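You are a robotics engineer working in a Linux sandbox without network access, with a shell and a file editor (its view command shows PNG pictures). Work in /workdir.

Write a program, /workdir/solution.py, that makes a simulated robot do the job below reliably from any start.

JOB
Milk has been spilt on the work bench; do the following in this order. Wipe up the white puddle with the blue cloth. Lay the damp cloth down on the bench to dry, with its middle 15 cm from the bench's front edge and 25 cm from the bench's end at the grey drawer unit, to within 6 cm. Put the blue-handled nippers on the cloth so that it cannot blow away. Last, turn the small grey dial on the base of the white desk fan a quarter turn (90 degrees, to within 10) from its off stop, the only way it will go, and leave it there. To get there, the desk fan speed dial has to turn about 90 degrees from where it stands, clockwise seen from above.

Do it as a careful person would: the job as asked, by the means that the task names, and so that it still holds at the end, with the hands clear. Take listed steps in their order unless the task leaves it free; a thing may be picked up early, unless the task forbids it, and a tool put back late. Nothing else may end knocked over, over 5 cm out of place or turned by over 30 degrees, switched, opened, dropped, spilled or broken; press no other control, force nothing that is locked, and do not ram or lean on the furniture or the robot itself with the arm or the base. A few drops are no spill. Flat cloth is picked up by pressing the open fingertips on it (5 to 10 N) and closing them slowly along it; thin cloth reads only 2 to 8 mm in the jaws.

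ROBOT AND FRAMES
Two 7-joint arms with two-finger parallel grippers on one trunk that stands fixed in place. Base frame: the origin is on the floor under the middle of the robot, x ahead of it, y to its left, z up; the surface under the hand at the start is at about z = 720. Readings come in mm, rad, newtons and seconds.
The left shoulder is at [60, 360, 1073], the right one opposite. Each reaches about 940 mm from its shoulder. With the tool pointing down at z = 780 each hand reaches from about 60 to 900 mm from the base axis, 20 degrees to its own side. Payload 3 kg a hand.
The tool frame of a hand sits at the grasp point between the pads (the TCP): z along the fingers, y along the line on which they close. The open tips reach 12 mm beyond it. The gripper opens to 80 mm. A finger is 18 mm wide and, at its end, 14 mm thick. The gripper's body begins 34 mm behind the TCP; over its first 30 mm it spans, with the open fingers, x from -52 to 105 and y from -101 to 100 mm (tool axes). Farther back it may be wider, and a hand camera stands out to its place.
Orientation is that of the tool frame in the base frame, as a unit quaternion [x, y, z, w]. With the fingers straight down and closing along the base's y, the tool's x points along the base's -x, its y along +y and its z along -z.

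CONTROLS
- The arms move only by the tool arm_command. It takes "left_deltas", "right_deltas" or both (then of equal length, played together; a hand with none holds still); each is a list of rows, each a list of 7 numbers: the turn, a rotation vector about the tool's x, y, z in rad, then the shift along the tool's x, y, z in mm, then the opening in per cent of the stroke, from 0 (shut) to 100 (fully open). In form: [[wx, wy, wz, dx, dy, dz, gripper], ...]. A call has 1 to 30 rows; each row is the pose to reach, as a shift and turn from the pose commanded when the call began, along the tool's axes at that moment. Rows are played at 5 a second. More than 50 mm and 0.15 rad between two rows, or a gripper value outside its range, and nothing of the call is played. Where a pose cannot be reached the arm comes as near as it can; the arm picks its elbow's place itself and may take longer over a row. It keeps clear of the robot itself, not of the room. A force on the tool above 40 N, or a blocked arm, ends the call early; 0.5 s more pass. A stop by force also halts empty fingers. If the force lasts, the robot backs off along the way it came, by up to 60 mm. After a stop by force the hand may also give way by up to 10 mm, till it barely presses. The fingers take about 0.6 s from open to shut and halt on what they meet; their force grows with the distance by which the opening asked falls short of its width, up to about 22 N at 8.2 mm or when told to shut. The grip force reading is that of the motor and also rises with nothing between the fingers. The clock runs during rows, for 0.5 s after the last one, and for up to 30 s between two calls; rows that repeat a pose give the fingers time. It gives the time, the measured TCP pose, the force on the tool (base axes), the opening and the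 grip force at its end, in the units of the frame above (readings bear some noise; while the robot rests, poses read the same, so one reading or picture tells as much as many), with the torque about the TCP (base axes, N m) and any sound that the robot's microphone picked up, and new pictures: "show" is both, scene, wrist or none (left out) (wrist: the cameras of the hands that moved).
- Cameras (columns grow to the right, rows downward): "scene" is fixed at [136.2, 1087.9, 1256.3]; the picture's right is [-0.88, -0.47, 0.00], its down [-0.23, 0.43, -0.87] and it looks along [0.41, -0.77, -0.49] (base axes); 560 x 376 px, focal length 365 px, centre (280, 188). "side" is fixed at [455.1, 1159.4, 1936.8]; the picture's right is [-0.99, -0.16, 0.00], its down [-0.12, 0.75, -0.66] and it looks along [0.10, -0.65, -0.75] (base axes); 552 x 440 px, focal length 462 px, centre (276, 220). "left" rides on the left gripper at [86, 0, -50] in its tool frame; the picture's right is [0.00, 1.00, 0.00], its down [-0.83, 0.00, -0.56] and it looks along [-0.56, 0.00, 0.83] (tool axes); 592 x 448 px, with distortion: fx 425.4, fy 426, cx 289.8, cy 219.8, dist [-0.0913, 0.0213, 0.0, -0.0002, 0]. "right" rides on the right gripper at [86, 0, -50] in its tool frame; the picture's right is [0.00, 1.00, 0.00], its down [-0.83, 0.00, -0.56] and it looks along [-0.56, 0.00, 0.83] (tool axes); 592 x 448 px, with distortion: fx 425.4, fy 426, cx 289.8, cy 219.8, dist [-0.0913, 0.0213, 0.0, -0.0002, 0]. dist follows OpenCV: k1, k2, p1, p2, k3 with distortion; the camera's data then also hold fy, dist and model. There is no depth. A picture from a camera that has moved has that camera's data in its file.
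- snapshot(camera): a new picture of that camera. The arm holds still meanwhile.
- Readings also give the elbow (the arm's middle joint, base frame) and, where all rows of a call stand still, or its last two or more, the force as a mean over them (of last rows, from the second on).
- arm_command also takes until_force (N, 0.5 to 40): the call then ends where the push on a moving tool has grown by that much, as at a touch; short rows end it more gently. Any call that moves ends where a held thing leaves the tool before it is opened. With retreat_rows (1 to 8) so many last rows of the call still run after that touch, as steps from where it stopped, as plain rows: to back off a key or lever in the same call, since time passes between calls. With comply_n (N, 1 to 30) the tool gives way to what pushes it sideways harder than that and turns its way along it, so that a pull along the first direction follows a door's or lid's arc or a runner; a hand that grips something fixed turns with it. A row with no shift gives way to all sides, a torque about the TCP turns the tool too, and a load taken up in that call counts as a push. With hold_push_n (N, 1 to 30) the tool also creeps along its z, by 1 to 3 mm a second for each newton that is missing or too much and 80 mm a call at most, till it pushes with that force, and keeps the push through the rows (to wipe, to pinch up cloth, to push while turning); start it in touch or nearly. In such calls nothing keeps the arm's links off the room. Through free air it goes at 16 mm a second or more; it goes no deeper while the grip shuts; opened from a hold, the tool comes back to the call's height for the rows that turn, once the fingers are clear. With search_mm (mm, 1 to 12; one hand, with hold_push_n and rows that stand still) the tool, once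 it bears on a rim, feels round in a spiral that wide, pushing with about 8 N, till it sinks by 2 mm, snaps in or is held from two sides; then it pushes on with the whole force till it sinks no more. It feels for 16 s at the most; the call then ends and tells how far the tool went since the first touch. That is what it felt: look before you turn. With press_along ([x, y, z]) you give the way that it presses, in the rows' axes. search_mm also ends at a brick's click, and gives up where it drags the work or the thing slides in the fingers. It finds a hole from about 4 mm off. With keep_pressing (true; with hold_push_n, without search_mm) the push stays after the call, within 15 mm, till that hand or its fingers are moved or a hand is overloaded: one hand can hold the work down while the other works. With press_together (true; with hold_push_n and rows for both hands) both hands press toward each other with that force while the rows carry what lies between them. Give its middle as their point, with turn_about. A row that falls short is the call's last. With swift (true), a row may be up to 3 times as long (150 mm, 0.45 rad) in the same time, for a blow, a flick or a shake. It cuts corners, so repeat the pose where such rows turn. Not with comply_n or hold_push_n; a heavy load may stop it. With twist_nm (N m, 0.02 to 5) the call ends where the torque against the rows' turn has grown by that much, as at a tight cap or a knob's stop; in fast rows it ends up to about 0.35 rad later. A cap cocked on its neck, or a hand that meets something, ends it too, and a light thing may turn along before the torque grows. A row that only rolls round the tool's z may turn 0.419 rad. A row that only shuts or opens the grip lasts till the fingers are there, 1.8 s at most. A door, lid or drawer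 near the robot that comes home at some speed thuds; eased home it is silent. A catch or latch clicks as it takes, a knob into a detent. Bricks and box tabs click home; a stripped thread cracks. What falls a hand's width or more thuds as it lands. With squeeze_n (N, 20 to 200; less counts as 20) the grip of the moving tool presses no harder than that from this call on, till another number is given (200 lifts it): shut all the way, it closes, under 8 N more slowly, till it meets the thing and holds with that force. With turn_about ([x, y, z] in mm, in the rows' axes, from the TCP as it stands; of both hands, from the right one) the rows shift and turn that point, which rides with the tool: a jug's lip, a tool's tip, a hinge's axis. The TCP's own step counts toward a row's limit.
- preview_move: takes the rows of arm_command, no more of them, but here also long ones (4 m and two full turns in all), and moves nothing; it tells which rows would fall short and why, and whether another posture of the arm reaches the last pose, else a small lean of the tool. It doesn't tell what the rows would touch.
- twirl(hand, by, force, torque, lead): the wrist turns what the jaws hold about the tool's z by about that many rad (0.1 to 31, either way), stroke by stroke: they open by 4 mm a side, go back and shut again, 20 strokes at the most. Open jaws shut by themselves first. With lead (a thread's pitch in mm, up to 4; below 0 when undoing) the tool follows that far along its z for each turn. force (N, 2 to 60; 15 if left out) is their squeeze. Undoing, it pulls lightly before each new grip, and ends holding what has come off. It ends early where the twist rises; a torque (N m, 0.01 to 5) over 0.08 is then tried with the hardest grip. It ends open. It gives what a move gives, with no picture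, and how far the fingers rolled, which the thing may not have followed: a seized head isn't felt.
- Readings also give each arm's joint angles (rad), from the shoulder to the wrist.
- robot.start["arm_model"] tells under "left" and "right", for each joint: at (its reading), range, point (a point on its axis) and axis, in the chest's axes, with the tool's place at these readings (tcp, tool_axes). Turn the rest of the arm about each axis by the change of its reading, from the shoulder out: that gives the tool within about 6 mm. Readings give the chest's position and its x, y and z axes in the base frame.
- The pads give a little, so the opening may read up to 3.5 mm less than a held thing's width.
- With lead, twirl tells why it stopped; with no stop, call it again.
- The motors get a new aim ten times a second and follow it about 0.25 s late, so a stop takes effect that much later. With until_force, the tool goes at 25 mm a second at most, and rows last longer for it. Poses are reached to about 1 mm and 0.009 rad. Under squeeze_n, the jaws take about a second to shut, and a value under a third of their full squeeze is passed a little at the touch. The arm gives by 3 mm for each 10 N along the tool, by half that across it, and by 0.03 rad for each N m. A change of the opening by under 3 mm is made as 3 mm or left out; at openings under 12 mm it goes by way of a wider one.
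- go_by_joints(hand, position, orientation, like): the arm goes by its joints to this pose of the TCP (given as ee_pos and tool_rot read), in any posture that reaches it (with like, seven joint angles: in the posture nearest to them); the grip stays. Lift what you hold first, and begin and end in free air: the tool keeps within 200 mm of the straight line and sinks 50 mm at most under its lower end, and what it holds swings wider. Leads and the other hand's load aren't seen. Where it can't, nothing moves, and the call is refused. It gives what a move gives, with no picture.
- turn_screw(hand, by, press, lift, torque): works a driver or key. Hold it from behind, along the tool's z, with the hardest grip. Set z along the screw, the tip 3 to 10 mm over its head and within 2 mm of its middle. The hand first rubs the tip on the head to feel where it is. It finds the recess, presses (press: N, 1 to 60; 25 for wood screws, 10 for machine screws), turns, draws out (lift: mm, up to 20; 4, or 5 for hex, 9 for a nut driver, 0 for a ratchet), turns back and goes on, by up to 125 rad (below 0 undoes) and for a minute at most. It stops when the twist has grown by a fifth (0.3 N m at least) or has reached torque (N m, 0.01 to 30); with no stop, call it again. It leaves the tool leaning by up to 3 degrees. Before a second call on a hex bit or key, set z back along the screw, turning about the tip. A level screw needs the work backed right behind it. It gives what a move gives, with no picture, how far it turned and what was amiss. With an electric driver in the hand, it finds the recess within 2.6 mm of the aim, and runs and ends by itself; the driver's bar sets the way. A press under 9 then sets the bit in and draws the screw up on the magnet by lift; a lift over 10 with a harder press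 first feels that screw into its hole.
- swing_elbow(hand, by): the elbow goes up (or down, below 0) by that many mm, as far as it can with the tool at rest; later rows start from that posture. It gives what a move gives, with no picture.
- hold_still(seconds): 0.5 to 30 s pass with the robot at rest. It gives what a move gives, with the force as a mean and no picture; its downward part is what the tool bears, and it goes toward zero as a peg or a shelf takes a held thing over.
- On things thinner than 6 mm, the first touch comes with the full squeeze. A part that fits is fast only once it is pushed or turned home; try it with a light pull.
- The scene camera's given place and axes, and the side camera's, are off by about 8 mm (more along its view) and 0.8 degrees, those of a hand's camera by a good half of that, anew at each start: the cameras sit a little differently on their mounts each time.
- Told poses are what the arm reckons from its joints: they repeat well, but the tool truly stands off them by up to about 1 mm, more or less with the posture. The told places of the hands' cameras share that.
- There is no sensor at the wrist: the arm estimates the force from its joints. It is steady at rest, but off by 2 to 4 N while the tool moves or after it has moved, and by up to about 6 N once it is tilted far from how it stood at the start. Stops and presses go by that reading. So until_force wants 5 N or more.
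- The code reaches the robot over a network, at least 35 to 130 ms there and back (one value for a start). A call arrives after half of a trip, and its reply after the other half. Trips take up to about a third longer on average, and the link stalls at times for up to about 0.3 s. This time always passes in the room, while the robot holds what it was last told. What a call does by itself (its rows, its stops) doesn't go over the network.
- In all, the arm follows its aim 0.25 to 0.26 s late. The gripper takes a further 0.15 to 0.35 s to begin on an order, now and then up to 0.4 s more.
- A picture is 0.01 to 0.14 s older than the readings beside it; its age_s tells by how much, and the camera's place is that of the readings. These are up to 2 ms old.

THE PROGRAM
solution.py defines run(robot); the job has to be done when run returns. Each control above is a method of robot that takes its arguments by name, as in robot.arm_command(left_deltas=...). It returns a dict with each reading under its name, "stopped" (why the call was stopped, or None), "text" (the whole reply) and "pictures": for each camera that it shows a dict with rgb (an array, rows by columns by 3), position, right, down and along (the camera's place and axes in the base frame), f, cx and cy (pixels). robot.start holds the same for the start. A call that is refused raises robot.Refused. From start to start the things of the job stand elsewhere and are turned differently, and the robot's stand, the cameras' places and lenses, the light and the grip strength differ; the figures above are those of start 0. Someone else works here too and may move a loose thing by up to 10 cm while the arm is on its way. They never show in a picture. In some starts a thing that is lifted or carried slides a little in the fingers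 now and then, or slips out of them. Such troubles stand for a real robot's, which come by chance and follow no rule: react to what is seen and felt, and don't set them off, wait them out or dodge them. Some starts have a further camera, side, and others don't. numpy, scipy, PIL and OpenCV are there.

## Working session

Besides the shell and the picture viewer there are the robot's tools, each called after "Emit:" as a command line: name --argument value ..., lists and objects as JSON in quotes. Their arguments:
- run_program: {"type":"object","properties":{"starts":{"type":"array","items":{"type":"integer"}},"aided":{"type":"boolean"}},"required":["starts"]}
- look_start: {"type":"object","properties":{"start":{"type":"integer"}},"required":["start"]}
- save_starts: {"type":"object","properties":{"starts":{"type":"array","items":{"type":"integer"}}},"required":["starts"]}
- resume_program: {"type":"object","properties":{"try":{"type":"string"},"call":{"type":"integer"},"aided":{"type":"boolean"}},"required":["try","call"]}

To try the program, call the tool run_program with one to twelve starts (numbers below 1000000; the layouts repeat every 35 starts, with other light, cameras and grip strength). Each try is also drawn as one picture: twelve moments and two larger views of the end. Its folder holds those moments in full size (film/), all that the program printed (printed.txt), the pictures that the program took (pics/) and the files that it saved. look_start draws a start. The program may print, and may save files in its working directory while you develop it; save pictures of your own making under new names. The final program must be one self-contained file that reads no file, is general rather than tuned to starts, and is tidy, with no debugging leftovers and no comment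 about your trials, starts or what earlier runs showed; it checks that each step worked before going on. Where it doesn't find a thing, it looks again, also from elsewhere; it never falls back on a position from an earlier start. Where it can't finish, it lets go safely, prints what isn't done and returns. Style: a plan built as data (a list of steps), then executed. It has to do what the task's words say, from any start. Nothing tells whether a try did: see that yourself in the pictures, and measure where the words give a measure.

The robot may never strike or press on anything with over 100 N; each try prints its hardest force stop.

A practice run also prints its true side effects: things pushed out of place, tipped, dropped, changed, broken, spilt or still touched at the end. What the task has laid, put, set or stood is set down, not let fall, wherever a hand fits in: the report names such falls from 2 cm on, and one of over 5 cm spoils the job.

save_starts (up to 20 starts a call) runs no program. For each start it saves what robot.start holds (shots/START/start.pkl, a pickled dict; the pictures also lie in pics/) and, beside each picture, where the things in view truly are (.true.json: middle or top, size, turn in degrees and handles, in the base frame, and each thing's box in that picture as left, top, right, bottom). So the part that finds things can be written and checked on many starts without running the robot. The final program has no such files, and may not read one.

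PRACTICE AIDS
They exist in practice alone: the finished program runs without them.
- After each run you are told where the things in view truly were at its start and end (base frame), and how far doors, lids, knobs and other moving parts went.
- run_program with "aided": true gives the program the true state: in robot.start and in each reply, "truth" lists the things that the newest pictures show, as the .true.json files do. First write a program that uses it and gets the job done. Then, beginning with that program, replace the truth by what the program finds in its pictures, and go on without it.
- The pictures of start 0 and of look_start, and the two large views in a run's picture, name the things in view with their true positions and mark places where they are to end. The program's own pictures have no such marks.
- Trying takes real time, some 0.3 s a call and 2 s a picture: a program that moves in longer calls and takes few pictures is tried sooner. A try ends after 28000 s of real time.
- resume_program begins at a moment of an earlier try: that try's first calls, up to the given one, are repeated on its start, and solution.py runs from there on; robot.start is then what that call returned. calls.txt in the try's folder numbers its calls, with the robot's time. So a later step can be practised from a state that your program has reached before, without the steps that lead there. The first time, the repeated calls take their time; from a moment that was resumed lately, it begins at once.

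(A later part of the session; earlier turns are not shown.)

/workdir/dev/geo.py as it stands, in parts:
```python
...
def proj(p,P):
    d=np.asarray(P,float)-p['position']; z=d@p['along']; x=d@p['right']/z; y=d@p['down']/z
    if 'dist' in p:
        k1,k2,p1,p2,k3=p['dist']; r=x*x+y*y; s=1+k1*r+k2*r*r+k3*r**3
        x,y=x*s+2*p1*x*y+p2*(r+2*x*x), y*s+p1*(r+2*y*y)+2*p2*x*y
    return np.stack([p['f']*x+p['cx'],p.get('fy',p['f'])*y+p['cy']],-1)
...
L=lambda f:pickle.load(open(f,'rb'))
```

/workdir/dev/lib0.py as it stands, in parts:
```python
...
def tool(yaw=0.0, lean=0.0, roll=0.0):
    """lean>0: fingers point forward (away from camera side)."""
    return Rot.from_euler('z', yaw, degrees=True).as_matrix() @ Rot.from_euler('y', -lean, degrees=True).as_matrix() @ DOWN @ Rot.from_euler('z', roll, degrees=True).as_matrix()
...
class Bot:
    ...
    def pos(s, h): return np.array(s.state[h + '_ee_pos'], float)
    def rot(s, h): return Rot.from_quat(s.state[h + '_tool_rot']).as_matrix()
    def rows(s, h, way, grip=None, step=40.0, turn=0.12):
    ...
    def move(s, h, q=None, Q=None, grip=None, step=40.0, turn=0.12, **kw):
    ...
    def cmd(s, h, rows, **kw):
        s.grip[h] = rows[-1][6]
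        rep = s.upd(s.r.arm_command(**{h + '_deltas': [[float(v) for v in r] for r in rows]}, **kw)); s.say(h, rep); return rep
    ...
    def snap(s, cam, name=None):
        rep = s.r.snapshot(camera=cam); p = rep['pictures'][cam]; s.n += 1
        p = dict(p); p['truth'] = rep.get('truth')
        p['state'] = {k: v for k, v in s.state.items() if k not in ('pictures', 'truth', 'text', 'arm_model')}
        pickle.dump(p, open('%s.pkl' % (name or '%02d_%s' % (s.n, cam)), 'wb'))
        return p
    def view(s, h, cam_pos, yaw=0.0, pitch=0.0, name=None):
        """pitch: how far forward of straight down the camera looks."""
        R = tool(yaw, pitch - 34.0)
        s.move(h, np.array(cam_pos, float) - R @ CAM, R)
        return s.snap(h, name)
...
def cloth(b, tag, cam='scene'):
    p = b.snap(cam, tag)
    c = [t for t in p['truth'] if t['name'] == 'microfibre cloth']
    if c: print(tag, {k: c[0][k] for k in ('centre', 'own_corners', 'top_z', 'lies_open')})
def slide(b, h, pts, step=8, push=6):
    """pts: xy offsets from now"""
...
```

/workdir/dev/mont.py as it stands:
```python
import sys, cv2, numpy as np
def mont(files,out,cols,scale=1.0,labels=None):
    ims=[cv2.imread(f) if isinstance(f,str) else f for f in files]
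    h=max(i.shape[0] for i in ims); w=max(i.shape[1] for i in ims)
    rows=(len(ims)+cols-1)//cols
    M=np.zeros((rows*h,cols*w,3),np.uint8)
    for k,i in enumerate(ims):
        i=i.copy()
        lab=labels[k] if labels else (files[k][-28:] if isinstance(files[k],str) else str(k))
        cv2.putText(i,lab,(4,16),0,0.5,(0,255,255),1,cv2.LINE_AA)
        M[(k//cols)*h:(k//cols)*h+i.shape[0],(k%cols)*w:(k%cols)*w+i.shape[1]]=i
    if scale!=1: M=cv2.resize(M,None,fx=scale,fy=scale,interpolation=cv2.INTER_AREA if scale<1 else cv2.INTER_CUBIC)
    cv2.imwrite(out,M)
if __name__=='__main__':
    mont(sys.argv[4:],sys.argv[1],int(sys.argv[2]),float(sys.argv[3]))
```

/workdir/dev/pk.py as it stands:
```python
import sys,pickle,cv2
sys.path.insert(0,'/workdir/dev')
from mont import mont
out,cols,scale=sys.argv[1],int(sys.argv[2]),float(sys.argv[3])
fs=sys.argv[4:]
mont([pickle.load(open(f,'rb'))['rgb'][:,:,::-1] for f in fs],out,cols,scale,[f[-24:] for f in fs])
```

```bash
cd /workdir; cat > dev/e5.py <<'E'
def nip(b, tag, cam='right'):
    p = b.snap(cam, tag)
    T = {t['name']: t for t in p['truth']}
    n = T['blue end nippers']; h = T.get('handle of the blue end nippers')
    print(tag, n['centre'], n['yaw'], n['tilt'], n['foot_top_z'], h and (h['pivot'], h['now']))
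    return n, h
def dial(b, tag):
    p = b.snap('right', tag)
    print(tag, [(t['name'], t['centre'], t.get('now')) for t in p['truth'] if 'fan' in t['name']])
def run(robot):
    b = Bot(robot)
    b.view('right', [520, -230, 1000])
    for k, s in enumerate((45, 25, -5)):
        n, h = nip(b, 'N%d0' % k)
        a = np.radians(n['yaw'] - 7.5); d = np.array([np.cos(a), np.sin(a), 0])
        piv = np.array(n['centre']) - 33 * np.array([np.cos(np.radians(n['yaw'])), np.sin(np.radians(n['yaw'])), 0])
        g = piv + s * d
        R = tool(np.degrees(a), 0)
        b.move('right', [g[0], g[1], 780], R, grip=85)
        b.move('right', [g[0], g[1], 742], R)
        b.move('right', [g[0], g[1], 724], R, step=3, until_force=6)
        z = b.pos('right')[2]
        b.move('right', [g[0], g[1], z + 2], R)
        b.cmd('right', [[0,0,0,0,0,0,v] for v in (70, 55, 40, 25, 0, 0, 0, 0, 0)])
        nip(b, 'N%d1' % k)
        b.move('right', [g[0], g[1], z + 35], R, step=10)
        b.move('right', [g[0]-80, g[1], z + 35], R, step=20)
        b.move('right', [g[0]-20, g[1], z + 35], R, step=20)
        nip(b, 'N%d2' % k)
        b.move('right', [g[0]-20, g[1], z - 5], R, step=4, until_force=6)
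        b.cmd('right', [[0,0,0,0,0,0,v] for v in (85, 85, 85)])
        b.move('right', [g[0]-20, g[1], 820], R)
    nip(b, 'N9')
    D = np.array([835, -300, 773.])
    def at(yaw, back=4, up=0):
        return D - back * np.array([np.cos(np.radians(yaw)), np.sin(np.radians(yaw)), 0]) + [0, 0, up], tool(yaw, 48)
    b.move('right', [600, -300, 900], tool(0, 20))
    b.move('right', *at(22.5, 90, 70), grip=70)
    b.move('right', *at(22.5, 60, 15))
    dial(b, 'K0')
    b.move('right', *at(22.5, 4, 4), step=10)
    b.move('right', *at(22.5, 4, -8), step=2, until_force=5)
    for k in range(2):
        b.move('right', *at(22.5))
        dial(b, 'K%d' % (1 + 2 * k))
        b.cmd('right', [[0,0,0,0,0,0,v] for v in (55, 45, 35, 25, 25, 25, 25)])
        b.cmd('right', b.rows('right', [at(y) for y in np.linspace(22.5, -22.5, 16)[1:]]))
        dial(b, 'K%d' % (2 + 2 * k))
        b.cmd('right', [[0,0,0,0,0,0,v] for v in (70, 70, 70)])
        b.cmd('right', b.rows('right', [at(y) for y in np.linspace(-22.5, 22.5 if k == 0 else 0, 10)[1:]]))
    b.move('right', *at(0, 60, 15), step=20)
    dial(b, 'K5')
    b.move('right', *at(0, 120, 90))
    dial(b, 'K6')
E
cat dev/lib0.py dev/e5.py > solution.py
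```

```text
(no output)
```

Emit:
run_program --starts '[26]' --aided true

```text
start 26: the program ran to its end; ended at 86 s after 69 calls; force stops 0; side effects: none; picture: runs/007_start26/film.png
truly, at the start (base frame, mm): microfibre cloth middle [553.0, 248.0, 723.0], its own corners [[453.0, 351.0, 725.0], [448.0, 154.0, 723.0], [646.0, 148.0, 723.0], [652.0, 345.0, 724.0]], 100% lying open; bare front of the bench top [375.0, 130.0, 720.0], turned -90.0 degrees; blue end nippers middle [551.0, -231.0, 725.0], turned 21.0 degrees; desk fan speed dial middle [835.0, -300.0, 767.0], turned to 0.0 degrees (shut 0.0, open 120.0); handle of the blue end nippers middle [560.0, -248.0, 725.0], turned to 15.0 degrees (shut 0.0, open 15.0); desk fan vanes middle [863.0, -300.0, 985.0], turned to 0.0 degrees (shut 0.0, open 180.0); spare end of the long tie wire middle [527.0, -96.0, 720.0], turned to 0.0 degrees (shut -130.0, open 130.0); spare end of the long tie wire middle [547.0, -96.0, 720.0], turned to 0.0 degrees (shut -130.0, open 130.0); shaft with a handle middle [688.0, 350.0, 728.0], turned -177.0 degrees; single runner middle [650.0, 70.0, 742.0], turned -90.0 degrees; single notch middle [605.0, 70.0, 726.0], turned -90.0 degrees; spare end of the long tie wire middle [567.0, -79.0, 720.0], turned to 0.0 degrees (shut -130.0, open 130.0); umbrella shaft middle [723.0, 350.0, 724.0], turned 0.0 degrees; spare end of the long tie wire middle [565.0, 71.0, 720.0], turned to 0.0 degrees (shut -130.0, open 130.0); green tub middle [720.0, -140.0, 753.0], turned -90.0 degrees; spare end of the long tie wire middle [527.0, -61.0, 720.0], turned -89.0 degrees
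truly, at the end (base frame, mm): microfibre cloth middle [553.0, 248.0, 723.0], its own corners [[453.0, 351.0, 725.0], [448.0, 154.0, 723.0], [646.0, 148.0, 723.0], [652.0, 345.0, 724.0]], 100% lying open; bare front of the bench top [375.0, 130.0, 720.0], turned -90.0 degrees; blue end nippers middle [492.0, -224.0, 725.0], turned 20.0 degrees; desk fan speed dial middle [834.0, -301.0, 767.0], turned to 90.6 degrees (shut 0.0, open 120.0); desk fan middle [904.0, -300.0, 919.0], turned -90.0 degrees; desk fan vanes middle [863.0, -301.0, 985.0], turned to 30880.9 degrees (shut 0.0, open 180.0); green tub middle [721.0, -139.0, 753.0], turned -92.0 degrees; handle of the blue end nippers middle [500.0, -242.0, 725.0], turned to 15.0 degrees (shut 0.0, open 15.0); single runner middle [650.0, -20.0, 742.0], turned -50.0 degrees; white tub middle [750.0, -10.0, 753.0], turned -90.0 degrees; single notch middle [605.0, -20.0, 726.0], turned -60.0 degrees; single runner middle [650.0, 25.0, 742.0], turned -70.0 degrees; single notch middle [605.0, 25.0, 726.0], turned -75.0 degrees; desk fan plug middle [1062.0, -130.0, 795.0], turned -90.0 degrees; shaft with a handle middle [688.0, 350.0, 728.0], turned -177.0 degrees; spare end of the long tie wire middle [566.0, 36.0, 720.0], turned 91.0 degrees
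truly, parts that move: desk fan speed dial turns from 0 (shut) to 120 (open) degrees: 0 at the start, 0 to 90.6 on the way, 90.6 at the end; handle of the blue end nippers turns from 0 (shut) to 15 (open) degrees: 15 at the start, -0 to 15 on the way, 15 at the end; desk fan vanes turns from 0 (shut) to 180 (open) degrees: 0 at the start, 0 to 30880.9 on the way, 30880.9 at the end; spare end of the long tie wire turns from -130 (shut) to 130 (open) degrees: 0 at the start, 0 to 0 on the way, 0 at the end; spare end of the long tie wire turns from -130 (shut) to 130 (open) degrees: 0 at the start, 0 to 0 on the way, 0 at the end; spare end of the long tie wire turns from -130 (shut) to 130 (open) degrees: 0 at the start, 0 to 0 on the way, 0 at the end; spare end of the long tie wire turns from -130 (shut) to 130 (open) degrees: 0 at the start, 0 to 0 on the way, 0 at the end; spare end of the long tie wire turns from -130 (shut) to 130 (open) degrees: 0 at the start, 0 to 0 on the way, 0 at the end
, 773.2] F [2.2, -1.9, -0.6] T [0.04, 0.17, -0.13] gap 31.4 gf 40.3 stop None
t=68.5 right aim None at [831.3, -299.3, 774.4] F [-2.8, -0.8, -0.9] T [-0.12, 0.3, 0.03] gap 31.2 gf 39.7 stop None
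    >> the right forearm leant on something, up to 25 N
K2 [('desk fan speed dial', [835.0, -300.0, 768.0], 44.8), ('desk fan', [905.0, -300.0, 920.0], None), ('desk fan vanes', [864.0, -300.0, 985.0], 820.0), ('desk fan plug', [1062.0, -130.0, 795.0], None)]
t=70.0 right aim None at [831.7, -298.6, 775.0] F [-0.8, -0.5, 0.0] T [-0.04, 0.03, -0.03] gap 56.2 gf 0.0 stop None
    >> the right forearm leant on something, up to 27 N
t=72.4 right aim None at [830.4, -300.6, 770.7] F [0.1, 0.6, 0.4] T [-0.08, 0.19, 0.12] gap 56.2 gf 0.1 stop None
    >> the right forearm leant on something, up to 9 N
t=73.3 right aim [ 831.3 -301.5  773. ] at [831.4, -302.2, 772.8] F [0.1, -0.5, -0.2] T [-0.22, 0.15, 0.05] gap 56.2 gf 0.1 stop None
K3 [('desk fan speed dial', [835.0, -300.0, 767.0], 44.9), ('desk fan', [905.0, -300.0, 919.0], None), ('desk fan vanes', [863.0, -300.0, 985.0], 12966.6), ('desk fan plug', [1062.0, -130.0, 795.0], None)]
t=75.8 right aim None at [831.2, -301.8, 773.1] F [0.1, -0.3, -0.5] T [-0.27, 0.02, 0.12] gap 31.4 gf 39.2 stop None
t=79.4 right aim None at [830.9, -300.0, 774.1] F [-1.5, -2.1, 0.9] T [0.44, 0.48, -0.08] gap 31.5 gf 40.0 stop None
    >> heard: click
K4 [('desk fan speed dial', [834.0, -301.0, 767.0], 90.3), ('desk fan', [904.0, -300.0, 919.0], None), ('desk fan vanes', [863.0, -301.0, 985.0], 28056.1), ('desk fan plug', [1062.0, -130.0, 795.0], None)]
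t=81.5 right aim None at [830.8, -300.0, 774.1] F [-0.2, -1.3, 0.9] T [-0.07, 0.04, -0.14] gap 56.3 gf 0.0 stop None
t=83.8 right aim None at [832.1, -298.0, 772.1] F [-0.2, -0.9, 0.9] T [0.09, 0.33, 0.05] gap 56.3 gf 0.0 stop None
t=85.0 right aim [ 775. -300.  788.] at [774.6, -301.1, 787.4] F [1.1, -0.6, 0.5] T [0.13, 0.31, 0.15] gap 56.3 gf 0.1 stop None
K5 [('desk fan speed dial', [834.0, -301.0, 767.0], 90.6), ('desk fan', [904.0, -300.0, 919.0], None), ('desk fan vanes', [863.0, -301.0, 985.0], 30880.6), ('desk fan plug', [1062.0, -130.0, 795.0], None)]
t=86.2 right aim [ 715. -300.  863.] at [714.3, -300.4, 863.4] F [0.5, -2.0, -0.3] T [0.15, 0.06, 0.19] gap 56.3 gf 0.1 stop None
K6 [('desk fan speed dial', [834.0, -301.0, 767.0], 90.6), ('desk fan', [904.0, -300.0, 919.0], None), ('desk fan vanes', [863.0, -301.0, 985.0], 30880.9), ('desk fan plug', [1062.0, -130.0, 795.0], None)]
```

```bash
cd /workdir; R=$(ls -d runs/* | tail -1); grep -v '>> stopped' $R/printed.txt | grep -E '^N|^K|stop stop|None at|>>' | sed 's/the force on the tool.*//' | cut -c1-200; python3 dev/pk.py view/a.png 4 0.75 $R/N?[12].pkl $R/K[0-5].pkl
```

```text
N00 [551.0, -231.0, 725.0] 21.0 0 [720.0, 730.0] ([522.0, -245.0, 725.0], 15.0)
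t=6.2 right aim [ 563.9 -232.3  724. ] at [564.5, -232.1, 732.3] F [0.2, -0.5, 1.0] T [0.01, -0.09, 0.04] gap 68.0 gf 0.1 stop stopped in row 6 (right hand): 
t=10.2 right aim None at [563.4, -232.7, 734.4] F [0.8, 0.0, -0.1] T [-0.06, 0.11, -0.05] gap 33.8 gf 37.6 stop None
N01 [549.0, -233.0, 725.0] 15.0 0 [720.0, 730.0] ([519.0, -245.0, 725.0], -0.0)
N02 [530.0, -233.0, 758.0] 15.0 0 [753.0, 763.0] ([499.0, -245.0, 758.0], -0.0)
t=17.1 right aim [ 543.9 -232.3  727.3] at [544.5, -232.1, 734.1] F [-1.1, -0.9, 1.0] T [-0.06, -0.21, 0.02] gap 33.8 gf 38.4 stop stopped in row 10 (right hand): 
t=18.7 right aim None at [543.5, -232.8, 734.0] F [-0.4, -0.6, 0.6] T [-0.08, -0.12, -0.01] gap 67.7 gf 0.1 stop None
    >> heard: thud
N10 [530.0, -229.0, 725.0] 22.0 0 [720.0, 730.0] ([501.0, -244.0, 725.0], 15.0)
t=23.5 right aim [ 523.6 -235.1  724. ] at [523.6, -235.3, 732.2] F [0.7, -0.5, 0.9] T [-0.11, -0.09, -0.05] gap 67.7 gf 0.0 stop stopped in row 6 (right hand): 
t=27.1 right aim None at [523.7, -235.2, 734.1] F [0.1, -0.5, -0.9] T [-0.01, -0.23, -0.16] gap 29.1 gf 39.0 stop None
N11 [529.0, -230.0, 725.0] 15.0 0 [720.0, 730.0] ([498.0, -242.0, 725.0], -0.0)
N12 [509.0, -230.0, 757.0] 15.0 0 [752.0, 763.0] ([478.0, -241.0, 757.0], -0.0)
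t=33.9 right aim [ 503.6 -235.1  727.2] at [503.9, -234.4, 734.2] F [-0.6, -1.0, 1.9] T [0.02, -0.09, 0.0] gap 29.0 gf 39.7 stop stopped in row 10 (right hand): 
t=35.5 right aim None at [503.1, -235.1, 734.4] F [0.1, -0.4, 0.6] T [-0.08, -0.02, 0.07] gap 68.0 gf 0.1 stop None
    >> heard: thud
N20 [509.0, -226.0, 725.0] 22.0 0 [720.0, 730.0] ([480.0, -241.0, 725.0], 15.0)
t=40.2 right aim [ 473.6 -239.6  724. ] at [474.1, -239.4, 732.3] F [0.0, -0.5, 1.7] T [-0.08, 0.22, 0.12] gap 68.0 gf 0.1 stop stopped in row 6 (right hand): 
t=43.9 right aim None at [473.3, -240.0, 734.3] F [0.3, 0.2, -1.0] T [-0.08, 0.19, 0.04] gap 22.2 gf 39.0 stop None
N21 [512.0, -228.0, 725.0] 13.0 0 [720.0, 730.0] ([481.0, -238.0, 725.0], -0.0)
N22 [493.0, -227.0, 758.0] 12.0 1 [753.0, 764.0] ([461.0, -237.0, 758.0], -0.0)
t=50.8 right aim [ 453.6 -239.6  727.3] at [454.0, -240.3, 734.0] F [0.5, 0.8, 0.7] T [-0.16, 0.14, -0.01] gap 22.2 gf 39.5 stop stopped in row 11 (right hand): 
t=52.7 right aim None at [454.1, -240.3, 734.0] F [0.4, 0.7, 0.8] T [-0.16, 0.15, -0.02] gap 67.7 gf 0.0 stop None
    >> heard: thud
N9 [492.0, -224.0, 725.0] 20.0 0 [720.0, 730.0] ([462.0, -238.0, 725.0], 15.0)
K0 [('desk fan speed dial', [835.0, -300.0, 767.0], 0.0), ('desk fan', [905.0, -300.0, 919.0], None), ('desk fan vanes', [863.0, -300.0, 985.0], 0.0), ('desk fan plug', [1062.0, -130.0, 795.0], None)]
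t=61.9 right aim [ 831.3 -301.5  765. ] at [832.4, -301.4, 770.1] F [0.4, -0.1, 1.2] T [-0.11, 0.24, -0.07] gap 55.7 gf 0.1 stop stopped in row 6 (right hand): 
K1 [('desk fan speed dial', [835.0, -300.0, 767.0], 0.0), ('desk fan', [905.0, -300.0, 919.0], None), ('desk fan vanes', [863.0, -300.0, 985.0], 0.0), ('desk fan plug', [1062.0, -130.0, 795.0], None)]
t=65.0 right aim None at [831.2, -301.6, 773.2] F [2.2, -1.9, -0.6] T [0.04, 0.17, -0.13] gap 31.4 gf 40.3 stop None
t=68.5 right aim None at [831.3, -299.3, 774.4] F [-2.8, -0.8, -0.9] T [-0.12, 0.3, 0.03] gap 31.2 gf 39.7 stop None
    >> the right forearm leant on something, up to 25 N
K2 [('desk fan speed dial', [835.0, -300.0, 768.0], 44.8), ('desk fan', [905.0, -300.0, 920.0], None), ('desk fan vanes', [864.0, -300.0, 985.0], 820.0), ('desk fan plug', [1062.0, -130.0, 795.0], Non
t=70.0 right aim None at [831.7, -298.6, 775.0] F [-0.8, -0.5, 0.0] T [-0.04, 0.03, -0.03] gap 56.2 gf 0.0 stop None
    >> the right forearm leant on something, up to 27 N
t=72.4 right aim None at [830.4, -300.6, 770.7] F [0.1, 0.6, 0.4] T [-0.08, 0.19, 0.12] gap 56.2 gf 0.1 stop None
    >> the right forearm leant on something, up to 9 N
K3 [('desk fan speed dial', [835.0, -300.0, 767.0], 44.9), ('desk fan', [905.0, -300.0, 919.0], None), ('desk fan vanes', [863.0, -300.0, 985.0], 12966.6), ('desk fan plug', [1062.0, -130.0, 795.0], N
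t=75.8 right aim None at [831.2, -301.8, 773.1] F [0.1, -0.3, -0.5] T [-0.27, 0.02, 0.12] gap 31.4 gf 39.2 stop None
t=79.4 right aim None at [830.9, -300.0, 774.1] F [-1.5, -2.1, 0.9] T [0.44, 0.48, -0.08] gap 31.5 gf 40.0 stop None
    >> heard: click
K4 [('desk fan speed dial', [834.0, -301.0, 767.0], 90.3), ('desk fan', [904.0, -300.0, 919.0], None), ('desk fan vanes', [863.0, -301.0, 985.0], 28056.1), ('desk fan plug', [1062.0, -130.0, 795.0], N
t=81.5 right aim None at [830.8, -300.0, 774.1] F [-0.2, -1.3, 0.9] T [-0.07, 0.04, -0.14] gap 56.3 gf 0.0 stop None
t=83.8 right aim None at [832.1, -298.0, 772.1] F [-0.2, -0.9, 0.9] T [0.09, 0.33, 0.05] gap 56.3 gf 0.0 stop None
K5 [('desk fan speed dial', [834.0, -301.0, 767.0], 90.6), ('desk fan', [904.0, -300.0, 919.0], None), ('desk fan vanes', [863.0, -301.0, 985.0], 30880.6), ('desk fan plug', [1062.0, -130.0, 795.0], N
K6 [('desk fan speed dial', [834.0, -301.0, 767.0], 90.6), ('desk fan', [904.0, -300.0, 919.0], None), ('desk fan vanes', [863.0, -301.0, 985.0], 30880.9), ('desk fan plug', [1062.0, -130.0, 795.0], N
```

View /workdir/view/a.png

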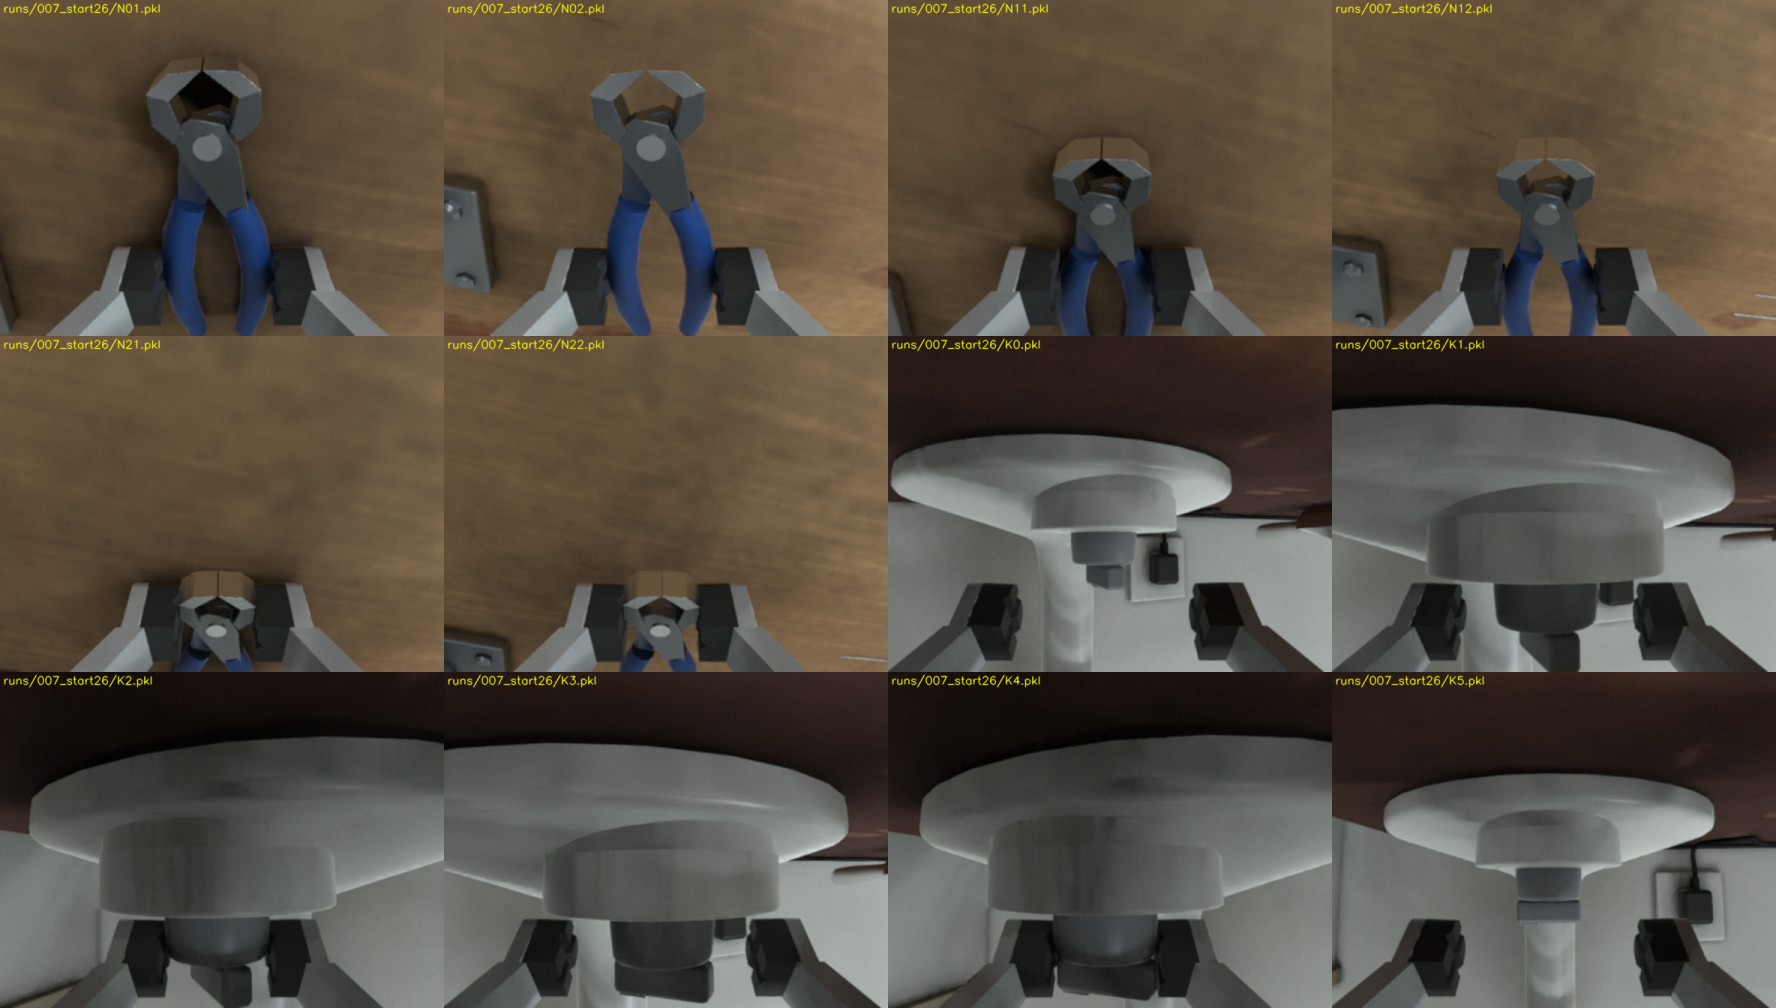

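```bash
cd /workdir; cat > dev/kin.py <<'E'
import numpy as np
from scipy.spatial.transform import Rotation as Rot
class Kin:
    def __init__(s, m, chest=(0,0,1073)):
        s.at=np.array(m['at']); s.rng=np.array(m['range']); s.pt=np.array(m['point'])+chest; s.ax=np.array(m['axis']); s.ax/=np.linalg.norm(s.ax,axis=1)[:,None]
        s.tcp=np.array(m['tcp'])+chest; s.R=np.array(m['tool_axes']).T
    def fk(s,q):
        R=np.eye(3); t=np.zeros(3); P=[];A=[]
        for i in range(7):
            P.append(R@s.pt[i]+t); A.append(R@s.ax[i])
            Q=Rot.from_rotvec(s.ax[i]*(q[i]-s.at[i])).as_matrix()
            t=t+R@(s.pt[i]-Q@s.pt[i]); R=R@Q
        return np.array(P),np.array(A),R@s.tcp+t,R@s.R
E
python3 - <<'E'
import sys; sys.path.insert(0,'dev')
from geo import *; from kin import *; from mont import mont
np.set_printoptions(precision=2,suppress=True)
st=L('shots/26/start.pkl'); K={h:Kin(st['arm_model'][h]) for h in('left','right')}
for n in ['K1','K2','K3','K4']:
    s=L(f'runs/007_start26/{n}.pkl')['state']; P,A,p,R=K['right'].fk(s['right_joint angles']); print(n,s['right_joint angles'],'wrist',P[4],'ax6',A[5],'ax5',A[4],'elbow',P[3],p)
def draw(p,s,hs):
    im=cv2.resize(p['rgb'][:,:,::-1],None,fx=1.5,fy=1.5,interpolation=cv2.INTER_CUBIC)
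    for h in hs:
        P,A,t,R=K[h].fk(s[h+'_joint angles']); sg=1 if h=='left' else -1
        def sph(c,r,col):
            z=(c-p['position'])@p['along']
            if z>50: cv2.circle(im,tuple(int(v) for v in 1.5*proj(p,c)),int(1.5*p['f']*r/z),col,1,cv2.LINE_AA)
        sph(P[4],52,(0,255,0)); sph(P[4]+sg*80*A[5],50,(0,0,255)); sph(P[4]-sg*80*A[5],10,(255,0,0)); sph(P[3],60,(0,255,255))
    return im
ims=[]
for f,hs in [('runs/003_start1/10_scene.pkl',['right']),('runs/003_start1/11_side.pkl',['right','left']),('runs/004_start1/H1.pkl',['right']),('runs/005_start1/A0.pkl',['right','left'])]:
    p=L(f); ims.append(draw(p,p['state'],hs))
mont(ims,'view/a.png',2,0.9)
E
```

```text
K1 [-0.356, 1.147, 0.431, 1.583, -0.443, -0.258, -0.232] wrist [ 628.18 -362.92  847.86] ax6 [-0.23  0.96  0.17] ax5 [ 0.49  0.27 -0.83] elbow [ 370.83 -438.82 1134.67] [ 830.73 -301.07  772.39]
K2 [0.716, 1.269, -0.656, 1.52, 0.794, -0.106, 0.236] wrist [ 627.92 -239.26  847.78] ax6 [ 0.22  0.96 -0.17] ax5 [ 0.61 -0.27 -0.74] elbow [ 335.29 -187.2  1104.5 ] [ 831.34 -299.65  773.45]
K3 [-0.375, 1.154, 0.459, 1.587, -0.41, -0.257, -0.283] wrist [ 627.59 -360.71  848.4 ] ax6 [-0.19  0.96  0.22] ax5 [ 0.49  0.28 -0.83] elbow [ 370.06 -442.78 1133.34] [ 831.3  -302.38  773.26]
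K4 [0.724, 1.269, -0.667, 1.52, 0.812, -0.086, 0.225] wrist [ 628.89 -238.34  850.76] ax6 [ 0.23  0.96 -0.16] ax5 [ 0.62 -0.28 -0.73] elbow [ 334.25 -185.65 1105.03] [ 831.04 -300.55  774.46]
```

View /workdir/view/a.png

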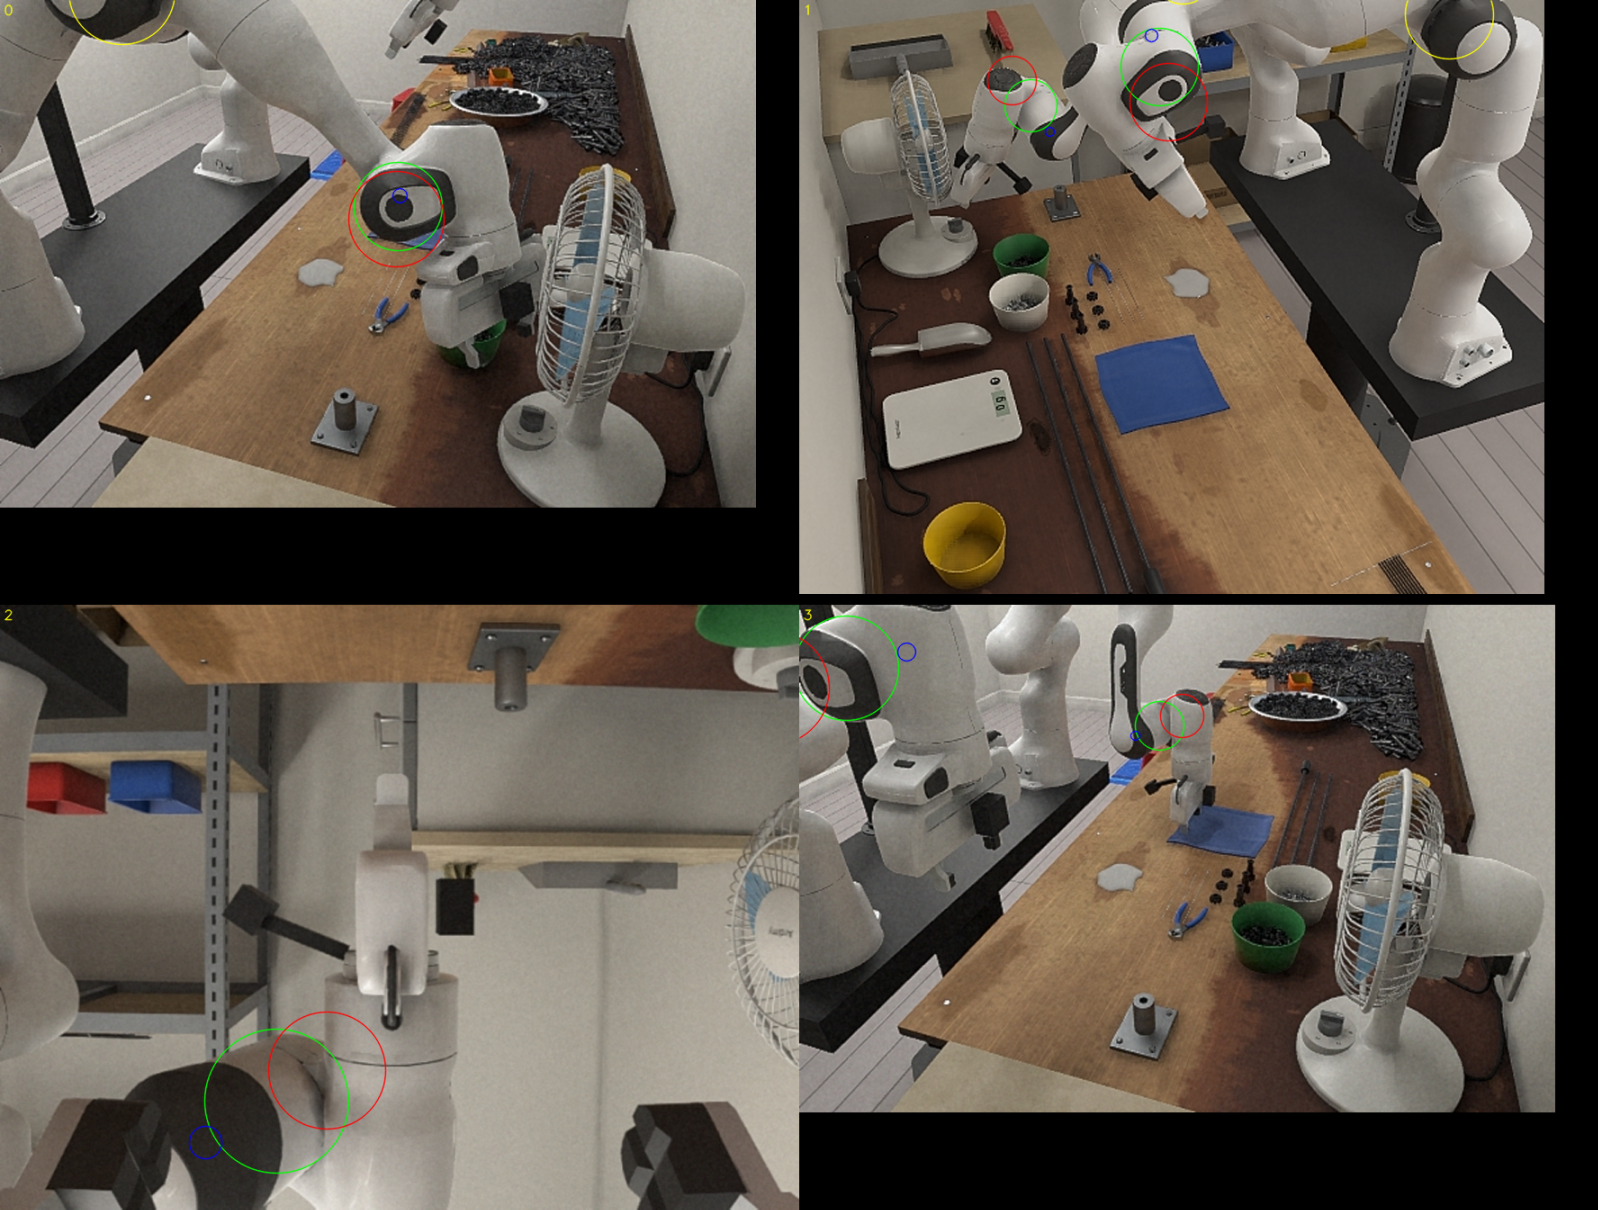

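```bash
cd /workdir; cat > dev/e6.py <<'E'
def squeeze(b, h, gs, push=7):
    R = b.rot(h)
    b.cmd(h, [[0,0,0,0,0,0,g] for g in gs], hold_push_n=push, press_along=[float(v) for v in R.T @ [0, 0, -1]])
def run(robot):
    b = Bot(robot)
    b.move('right', [400, -480, 1000], tool(0,0))
    b.view('right', [400, -480, 1000], yaw=90, pitch=50)
    R = tool(0, -15)
    b.move('left', [500, 248, 755], R)
    b.move('left', [500, 248, 725], R, step=5, until_force=6)
    slide(b, 'left', [[-155, 0]], step=12)
    b.move('left', b.pos('left') + [0,0,25], R)
    b.move('left', [395, 190, 755], R, grip=45)
    b.move('left', [395, 190, 725], R, step=5, until_force=6)
    squeeze(b, 'left', [45, 40, 35, 30, 25, 20, 15, 10, 5, 0, 0, 0])
    cloth(b, 'B1', 'right'); b.snap('left', 'C1')
    slide(b, 'left', [[0, -110]], step=10)
    slide(b, 'left', [[0, -180]], step=4)
    cloth(b, 'B2', 'right')
    b.move('left', b.pos('left') + [0,-20,30], R, step=8)
    cloth(b, 'B3', 'right')
    b.move('left', b.pos('left') + [0,-100,0], R, step=10)
    cloth(b, 'B4', 'right')
    b.move('left', b.pos('left') + [0,-25,-24], R, step=8)
    b.move('left', b.pos('left') + [0,0,-20], R, step=4, until_force=6)
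    squeeze(b, 'left', [5, 10, 15, 20, 25, 30, 35, 40, 45, 45, 45])
    b.move('left', b.pos('left') + [0,0,100], R)
    cloth(b, 'B5', 'right')
    b.view('left', [400, -100, 1150], name='B6')
    cloth(b, 'B7', 'left')
E
cat dev/lib0.py dev/e6.py > solution.py
```

```text
(no output)
```

Emit:
run_program --starts '[31]' --aided true

```text
start 31: the program ran to its end; ended at 54 s after 28 calls; force stops 0; side effects: none; picture: runs/008_start31/film.png
truly, at the start (base frame, mm): microfibre cloth middle [553.0, 248.0, 723.0], its own corners [[453.0, 351.0, 725.0], [448.0, 154.0, 723.0], [646.0, 148.0, 723.0], [652.0, 345.0, 724.0]], 100% lying open; bare front of the bench top [375.0, 130.0, 720.0], turned -90.0 degrees; blue end nippers middle [698.0, -369.0, 725.0], turned 25.0 degrees; desk fan speed dial middle [835.0, -300.0, 767.0], turned to 0.0 degrees (shut 0.0, open 120.0); desk fan vanes middle [863.0, -300.0, 985.0], turned to 0.0 degrees (shut 0.0, open 180.0); handle of the blue end nippers middle [708.0, -386.0, 725.0], turned to 15.0 degrees (shut 0.0, open 15.0); spare end of the long tie wire middle [546.0, 36.0, 720.0], turned 91.0 degrees; single notch middle [605.0, 70.0, 726.0], turned -90.0 degrees; spare end of the long tie wire middle [566.0, 36.0, 720.0], turned 91.0 degrees; single runner middle [650.0, 70.0, 742.0], turned -90.0 degrees; single notch middle [605.0, 25.0, 726.0], turned -75.0 degrees; single runner middle [650.0, 25.0, 742.0], turned -70.0 degrees; single notch middle [605.0, -20.0, 726.0], turned -60.0 degrees; desk fan middle [905.0, -300.0, 919.0], turned -90.0 degrees; single runner middle [650.0, -20.0, 742.0], turned -50.0 degrees; green tub middle [720.0, -140.0, 753.0], turned -90.0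 degrees
truly, at the end (base frame, mm): microfibre cloth middle [393.0, -187.0, 726.0], its own corners [[291.0, -102.0, 725.0], [307.0, -213.0, 730.0], [458.0, -186.0, 723.0], [489.0, -102.0, 724.0]], 75% lying open; bare front of the bench top [375.0, 130.0, 720.0], turned -90.0 degrees; blue end nippers middle [698.0, -369.0, 725.0], turned 25.0 degrees; desk fan speed dial middle [835.0, -300.0, 767.0], turned to 0.0 degrees (shut 0.0, open 120.0); single notch middle [605.0, -20.0, 726.0], turned -60.0 degrees; single notch middle [605.0, 25.0, 726.0], turned -75.0 degrees; single runner middle [650.0, -20.0, 742.0], turned -50.0 degrees; handle of the blue end nippers middle [708.0, -386.0, 725.0], turned to 15.0 degrees (shut 0.0, open 15.0); single runner middle [650.0, 25.0, 742.0], turned -70.0 degrees; single notch middle [605.0, 70.0, 726.0], turned -90.0 degrees; green tub middle [720.0, -140.0, 753.0], turned -90.0 degrees; single runner middle [650.0, 70.0, 742.0], turned -90.0 degrees; white tub middle [750.0, -10.0, 753.0], turned -90.0 degrees
truly, parts that move: desk fan speed dial turns from 0 (shut) to 120 (open) degrees: 0 at the start, 0 to 0 on the way, 0 at the end; desk fan vanes turns from 0 (shut) to 180 (open) degrees: 0 at the start, 0 to 0 on the way, 0 at the end; handle of the blue end nippers turns from 0 (shut) to 15 (open) degrees: 15 at the start, 15 to 15 on the way, 15 at the end; spare end of the long tie wire turns from -130 (shut) to 130 (open) degrees: 0 at the start, 0 to 0 on the way, 0 at the end; spare end of the long tie wire turns from -130 (shut) to 130 (open) degrees: 0 at the start, 0 to 0 on the way, 0 at the end; spare end of the long tie wire turns from -130 (shut) to 130 (open) degrees: 0 at the start, 0 to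 0 on the way, 0 at the end; parts scale tare button slides from 0 (shut) to 2 (open) mm: -0 at the start, -0 to -0 on the way, -0 at the end; spare end of the long tie wire turns from -130 (shut) to 130 (open) degrees: 0 at the start, 0 to 0 on the way, 0 at the end
op None
   joints [0.496, 0.504, 0.155, 2.405, 0.183, 0.454, 0.468]
t=35.7 left aim None at [395.7, -39.6, 737.4] F [-0.6, 2.8, 7.5] T [0.03, -0.02, 0.15] gap 6.2 gf 18.5 stop None
t=39.3 left aim None at [395.2, -100.1, 737.4] F [-1.4, 4.0, 6.9] T [-0.06, -0.06, 0.2] gap 6.2 gf 18.7 stop None
   joints [0.733, 0.719, 0.169, 1.962, 0.147, 0.642, 0.745]
B2 {'centre': [397.0, -48.0, 726.0], 'own_corners': [[301.0, 48.0, 725.0], [307.0, -139.0, 723.0], [472.0, -69.0, 723.0], [496.0, 40.0, 724.0]], 'top_z': 742.0, 'lies_open': 0.84}
t=41.0 left aim [ 395.2 -120.1  767.4] at [395.6, -120.1, 766.9] F [-0.3, 0.3, 0.3] T [0.05, -0.05, 0.04] gap 6.2 gf 18.1 stop None
B3 {'centre': [396.0, -72.0, 732.0], 'own_corners': [[296.0, 17.0, 725.0], [309.0, -151.0, 722.0], [461.0, -74.0, 723.0], [494.0, 15.0, 724.0]], 'top_z': 763.0, 'lies_open': 0.75}
t=43.7 left aim [ 395.6 -220.1  766.9] at [394.6, -219.8, 765.6] F [0.9, 1.1, 2.2] T [-0.06, 0.15, 0.13] gap 6.2 gf 18.9 stop None
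B4 {'centre': [394.0, -170.0, 730.0], 'own_corners': [[293.0, -83.0, 725.0], [309.0, -196.0, 724.0], [459.0, -174.0, 723.0], [492.0, -85.0, 724.0]], 'top_z': 762.0, 'lies_open': 0.74}
t=45.4 left aim [ 394.6 -244.8  741.6] at [394.7, -244.7, 743.3] F [-1.3, -0.1, 4.7] T [0.09, -0.24, 0.15] gap 6.2 gf 18.1 stop None
t=46.6 left aim [ 394.7 -244.7  723.3] at [395.2, -246.1, 742.4] F [1.0, -1.2, 6.6] T [0.22, 0.09, 0.1] gap 6.2 gf 18.6 stop stopped in row 3 (left hand): the force on the tool changed by as much as was asked; the commanded pose now lies on the row's line, as far along as the tool got
    >> stopped in row 3 (left hand): the force on the tool changed by as much as was asked; the commanded pose now lies on the row's line, as far along as the tool got
t=50.6 left aim None at [395.2, -246.2, 739.0] F [-0.9, 0.2, 7.7] T [-0.01, -0.11, 0.2] gap 35.6 gf 0.1 stop None
t=51.8 left aim [ 395.2 -246.2  839. ] at [395.7, -244.3, 837.0] F [0.2, -0.7, 2.4] T [0.16, -0.06, 0.12] gap 35.9 gf 0.1 stop None
B5 {'centre': [393.0, -187.0, 726.0], 'own_corners': [[291.0, -102.0, 725.0], [307.0, -213.0, 730.0], [458.0, -186.0, 723.0], [489.0, -102.0, 724.0]], 'top_z': 741.0, 'lies_open': 0.75}
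t=53.9 left aim [ 443.3 -100.  1060.5] at [443.4, -100.7, 1060.1] F [1.5, -0.3, 1.5] T [0.08, -0.01, 0.05] gap 35.9 gf 0.0 stop None
B7 {'centre': [393.0, -187.0, 726.0], 'own_corners': [[291.0, -102.0, 725.0], [307.0, -213.0, 730.0], [458.0, -186.0, 723.0], [489.0, -102.0, 724.0]], 'top_z': 741.0, 'lies_open': 0.75}
```

```bash
cd /workdir; R=$(ls -d runs/* | tail -1); grep -v '>> stopped' $R/printed.txt | grep -E '^B|None at|>>' | sed 's/the force on the tool.*//' | cut -c1-200; python3 dev/pk.py view/a.png 4 0.7 $R/B[1-6].pkl $R/C1.pkl
```

```text
t=12.7 left aim None at [345.4, 248.0, 737.2] F [2.1, -1.2, 6.2] T [0.31, 0.04, 0.02] gap 79.9 gf 0.0 stop None
t=26.1 left aim None at [396.1, 189.9, 736.9] F [0.6, -0.5, 7.8] T [0.08, 0.03, 0.03] gap 6.5 gf 19.6 stop None
B1 {'centre': [398.0, 237.0, 724.0], 'own_corners': [[300.0, 337.0, 725.0], [307.0, 140.0, 723.0], [478.0, 137.0, 723.0], [495.0, 332.0, 724.0]], 'top_z': 735.0, 'lies_open': 0.93}
t=29.1 left aim None at [395.5, 80.0, 737.2] F [0.1, 2.4, 7.1] T [0.03, -0.07, 0.07] gap 6.2 gf 18.4 stop None
t=35.7 left aim None at [395.7, -39.6, 737.4] F [-0.6, 2.8, 7.5] T [0.03, -0.02, 0.15] gap 6.2 gf 18.5 stop None
t=39.3 left aim None at [395.2, -100.1, 737.4] F [-1.4, 4.0, 6.9] T [-0.06, -0.06, 0.2] gap 6.2 gf 18.7 stop None
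B2 {'centre': [397.0, -48.0, 726.0], 'own_corners': [[301.0, 48.0, 725.0], [307.0, -139.0, 723.0], [472.0, -69.0, 723.0], [496.0, 40.0, 724.0]], 'top_z': 742.0, 'lies_open': 0.84}
B3 {'centre': [396.0, -72.0, 732.0], 'own_corners': [[296.0, 17.0, 725.0], [309.0, -151.0, 722.0], [461.0, -74.0, 723.0], [494.0, 15.0, 724.0]], 'top_z': 763.0, 'lies_open': 0.75}
B4 {'centre': [394.0, -170.0, 730.0], 'own_corners': [[293.0, -83.0, 725.0], [309.0, -196.0, 724.0], [459.0, -174.0, 723.0], [492.0, -85.0, 724.0]], 'top_z': 762.0, 'lies_open': 0.74}
t=50.6 left aim None at [395.2, -246.2, 739.0] F [-0.9, 0.2, 7.7] T [-0.01, -0.11, 0.2] gap 35.6 gf 0.1 stop None
B5 {'centre': [393.0, -187.0, 726.0], 'own_corners': [[291.0, -102.0, 725.0], [307.0, -213.0, 730.0], [458.0, -186.0, 723.0], [489.0, -102.0, 724.0]], 'top_z': 741.0, 'lies_open': 0.75}
B7 {'centre': [393.0, -187.0, 726.0], 'own_corners': [[291.0, -102.0, 725.0], [307.0, -213.0, 730.0], [458.0, -186.0, 723.0], [489.0, -102.0, 724.0]], 'top_z': 741.0, 'lies_open': 0.75}
```

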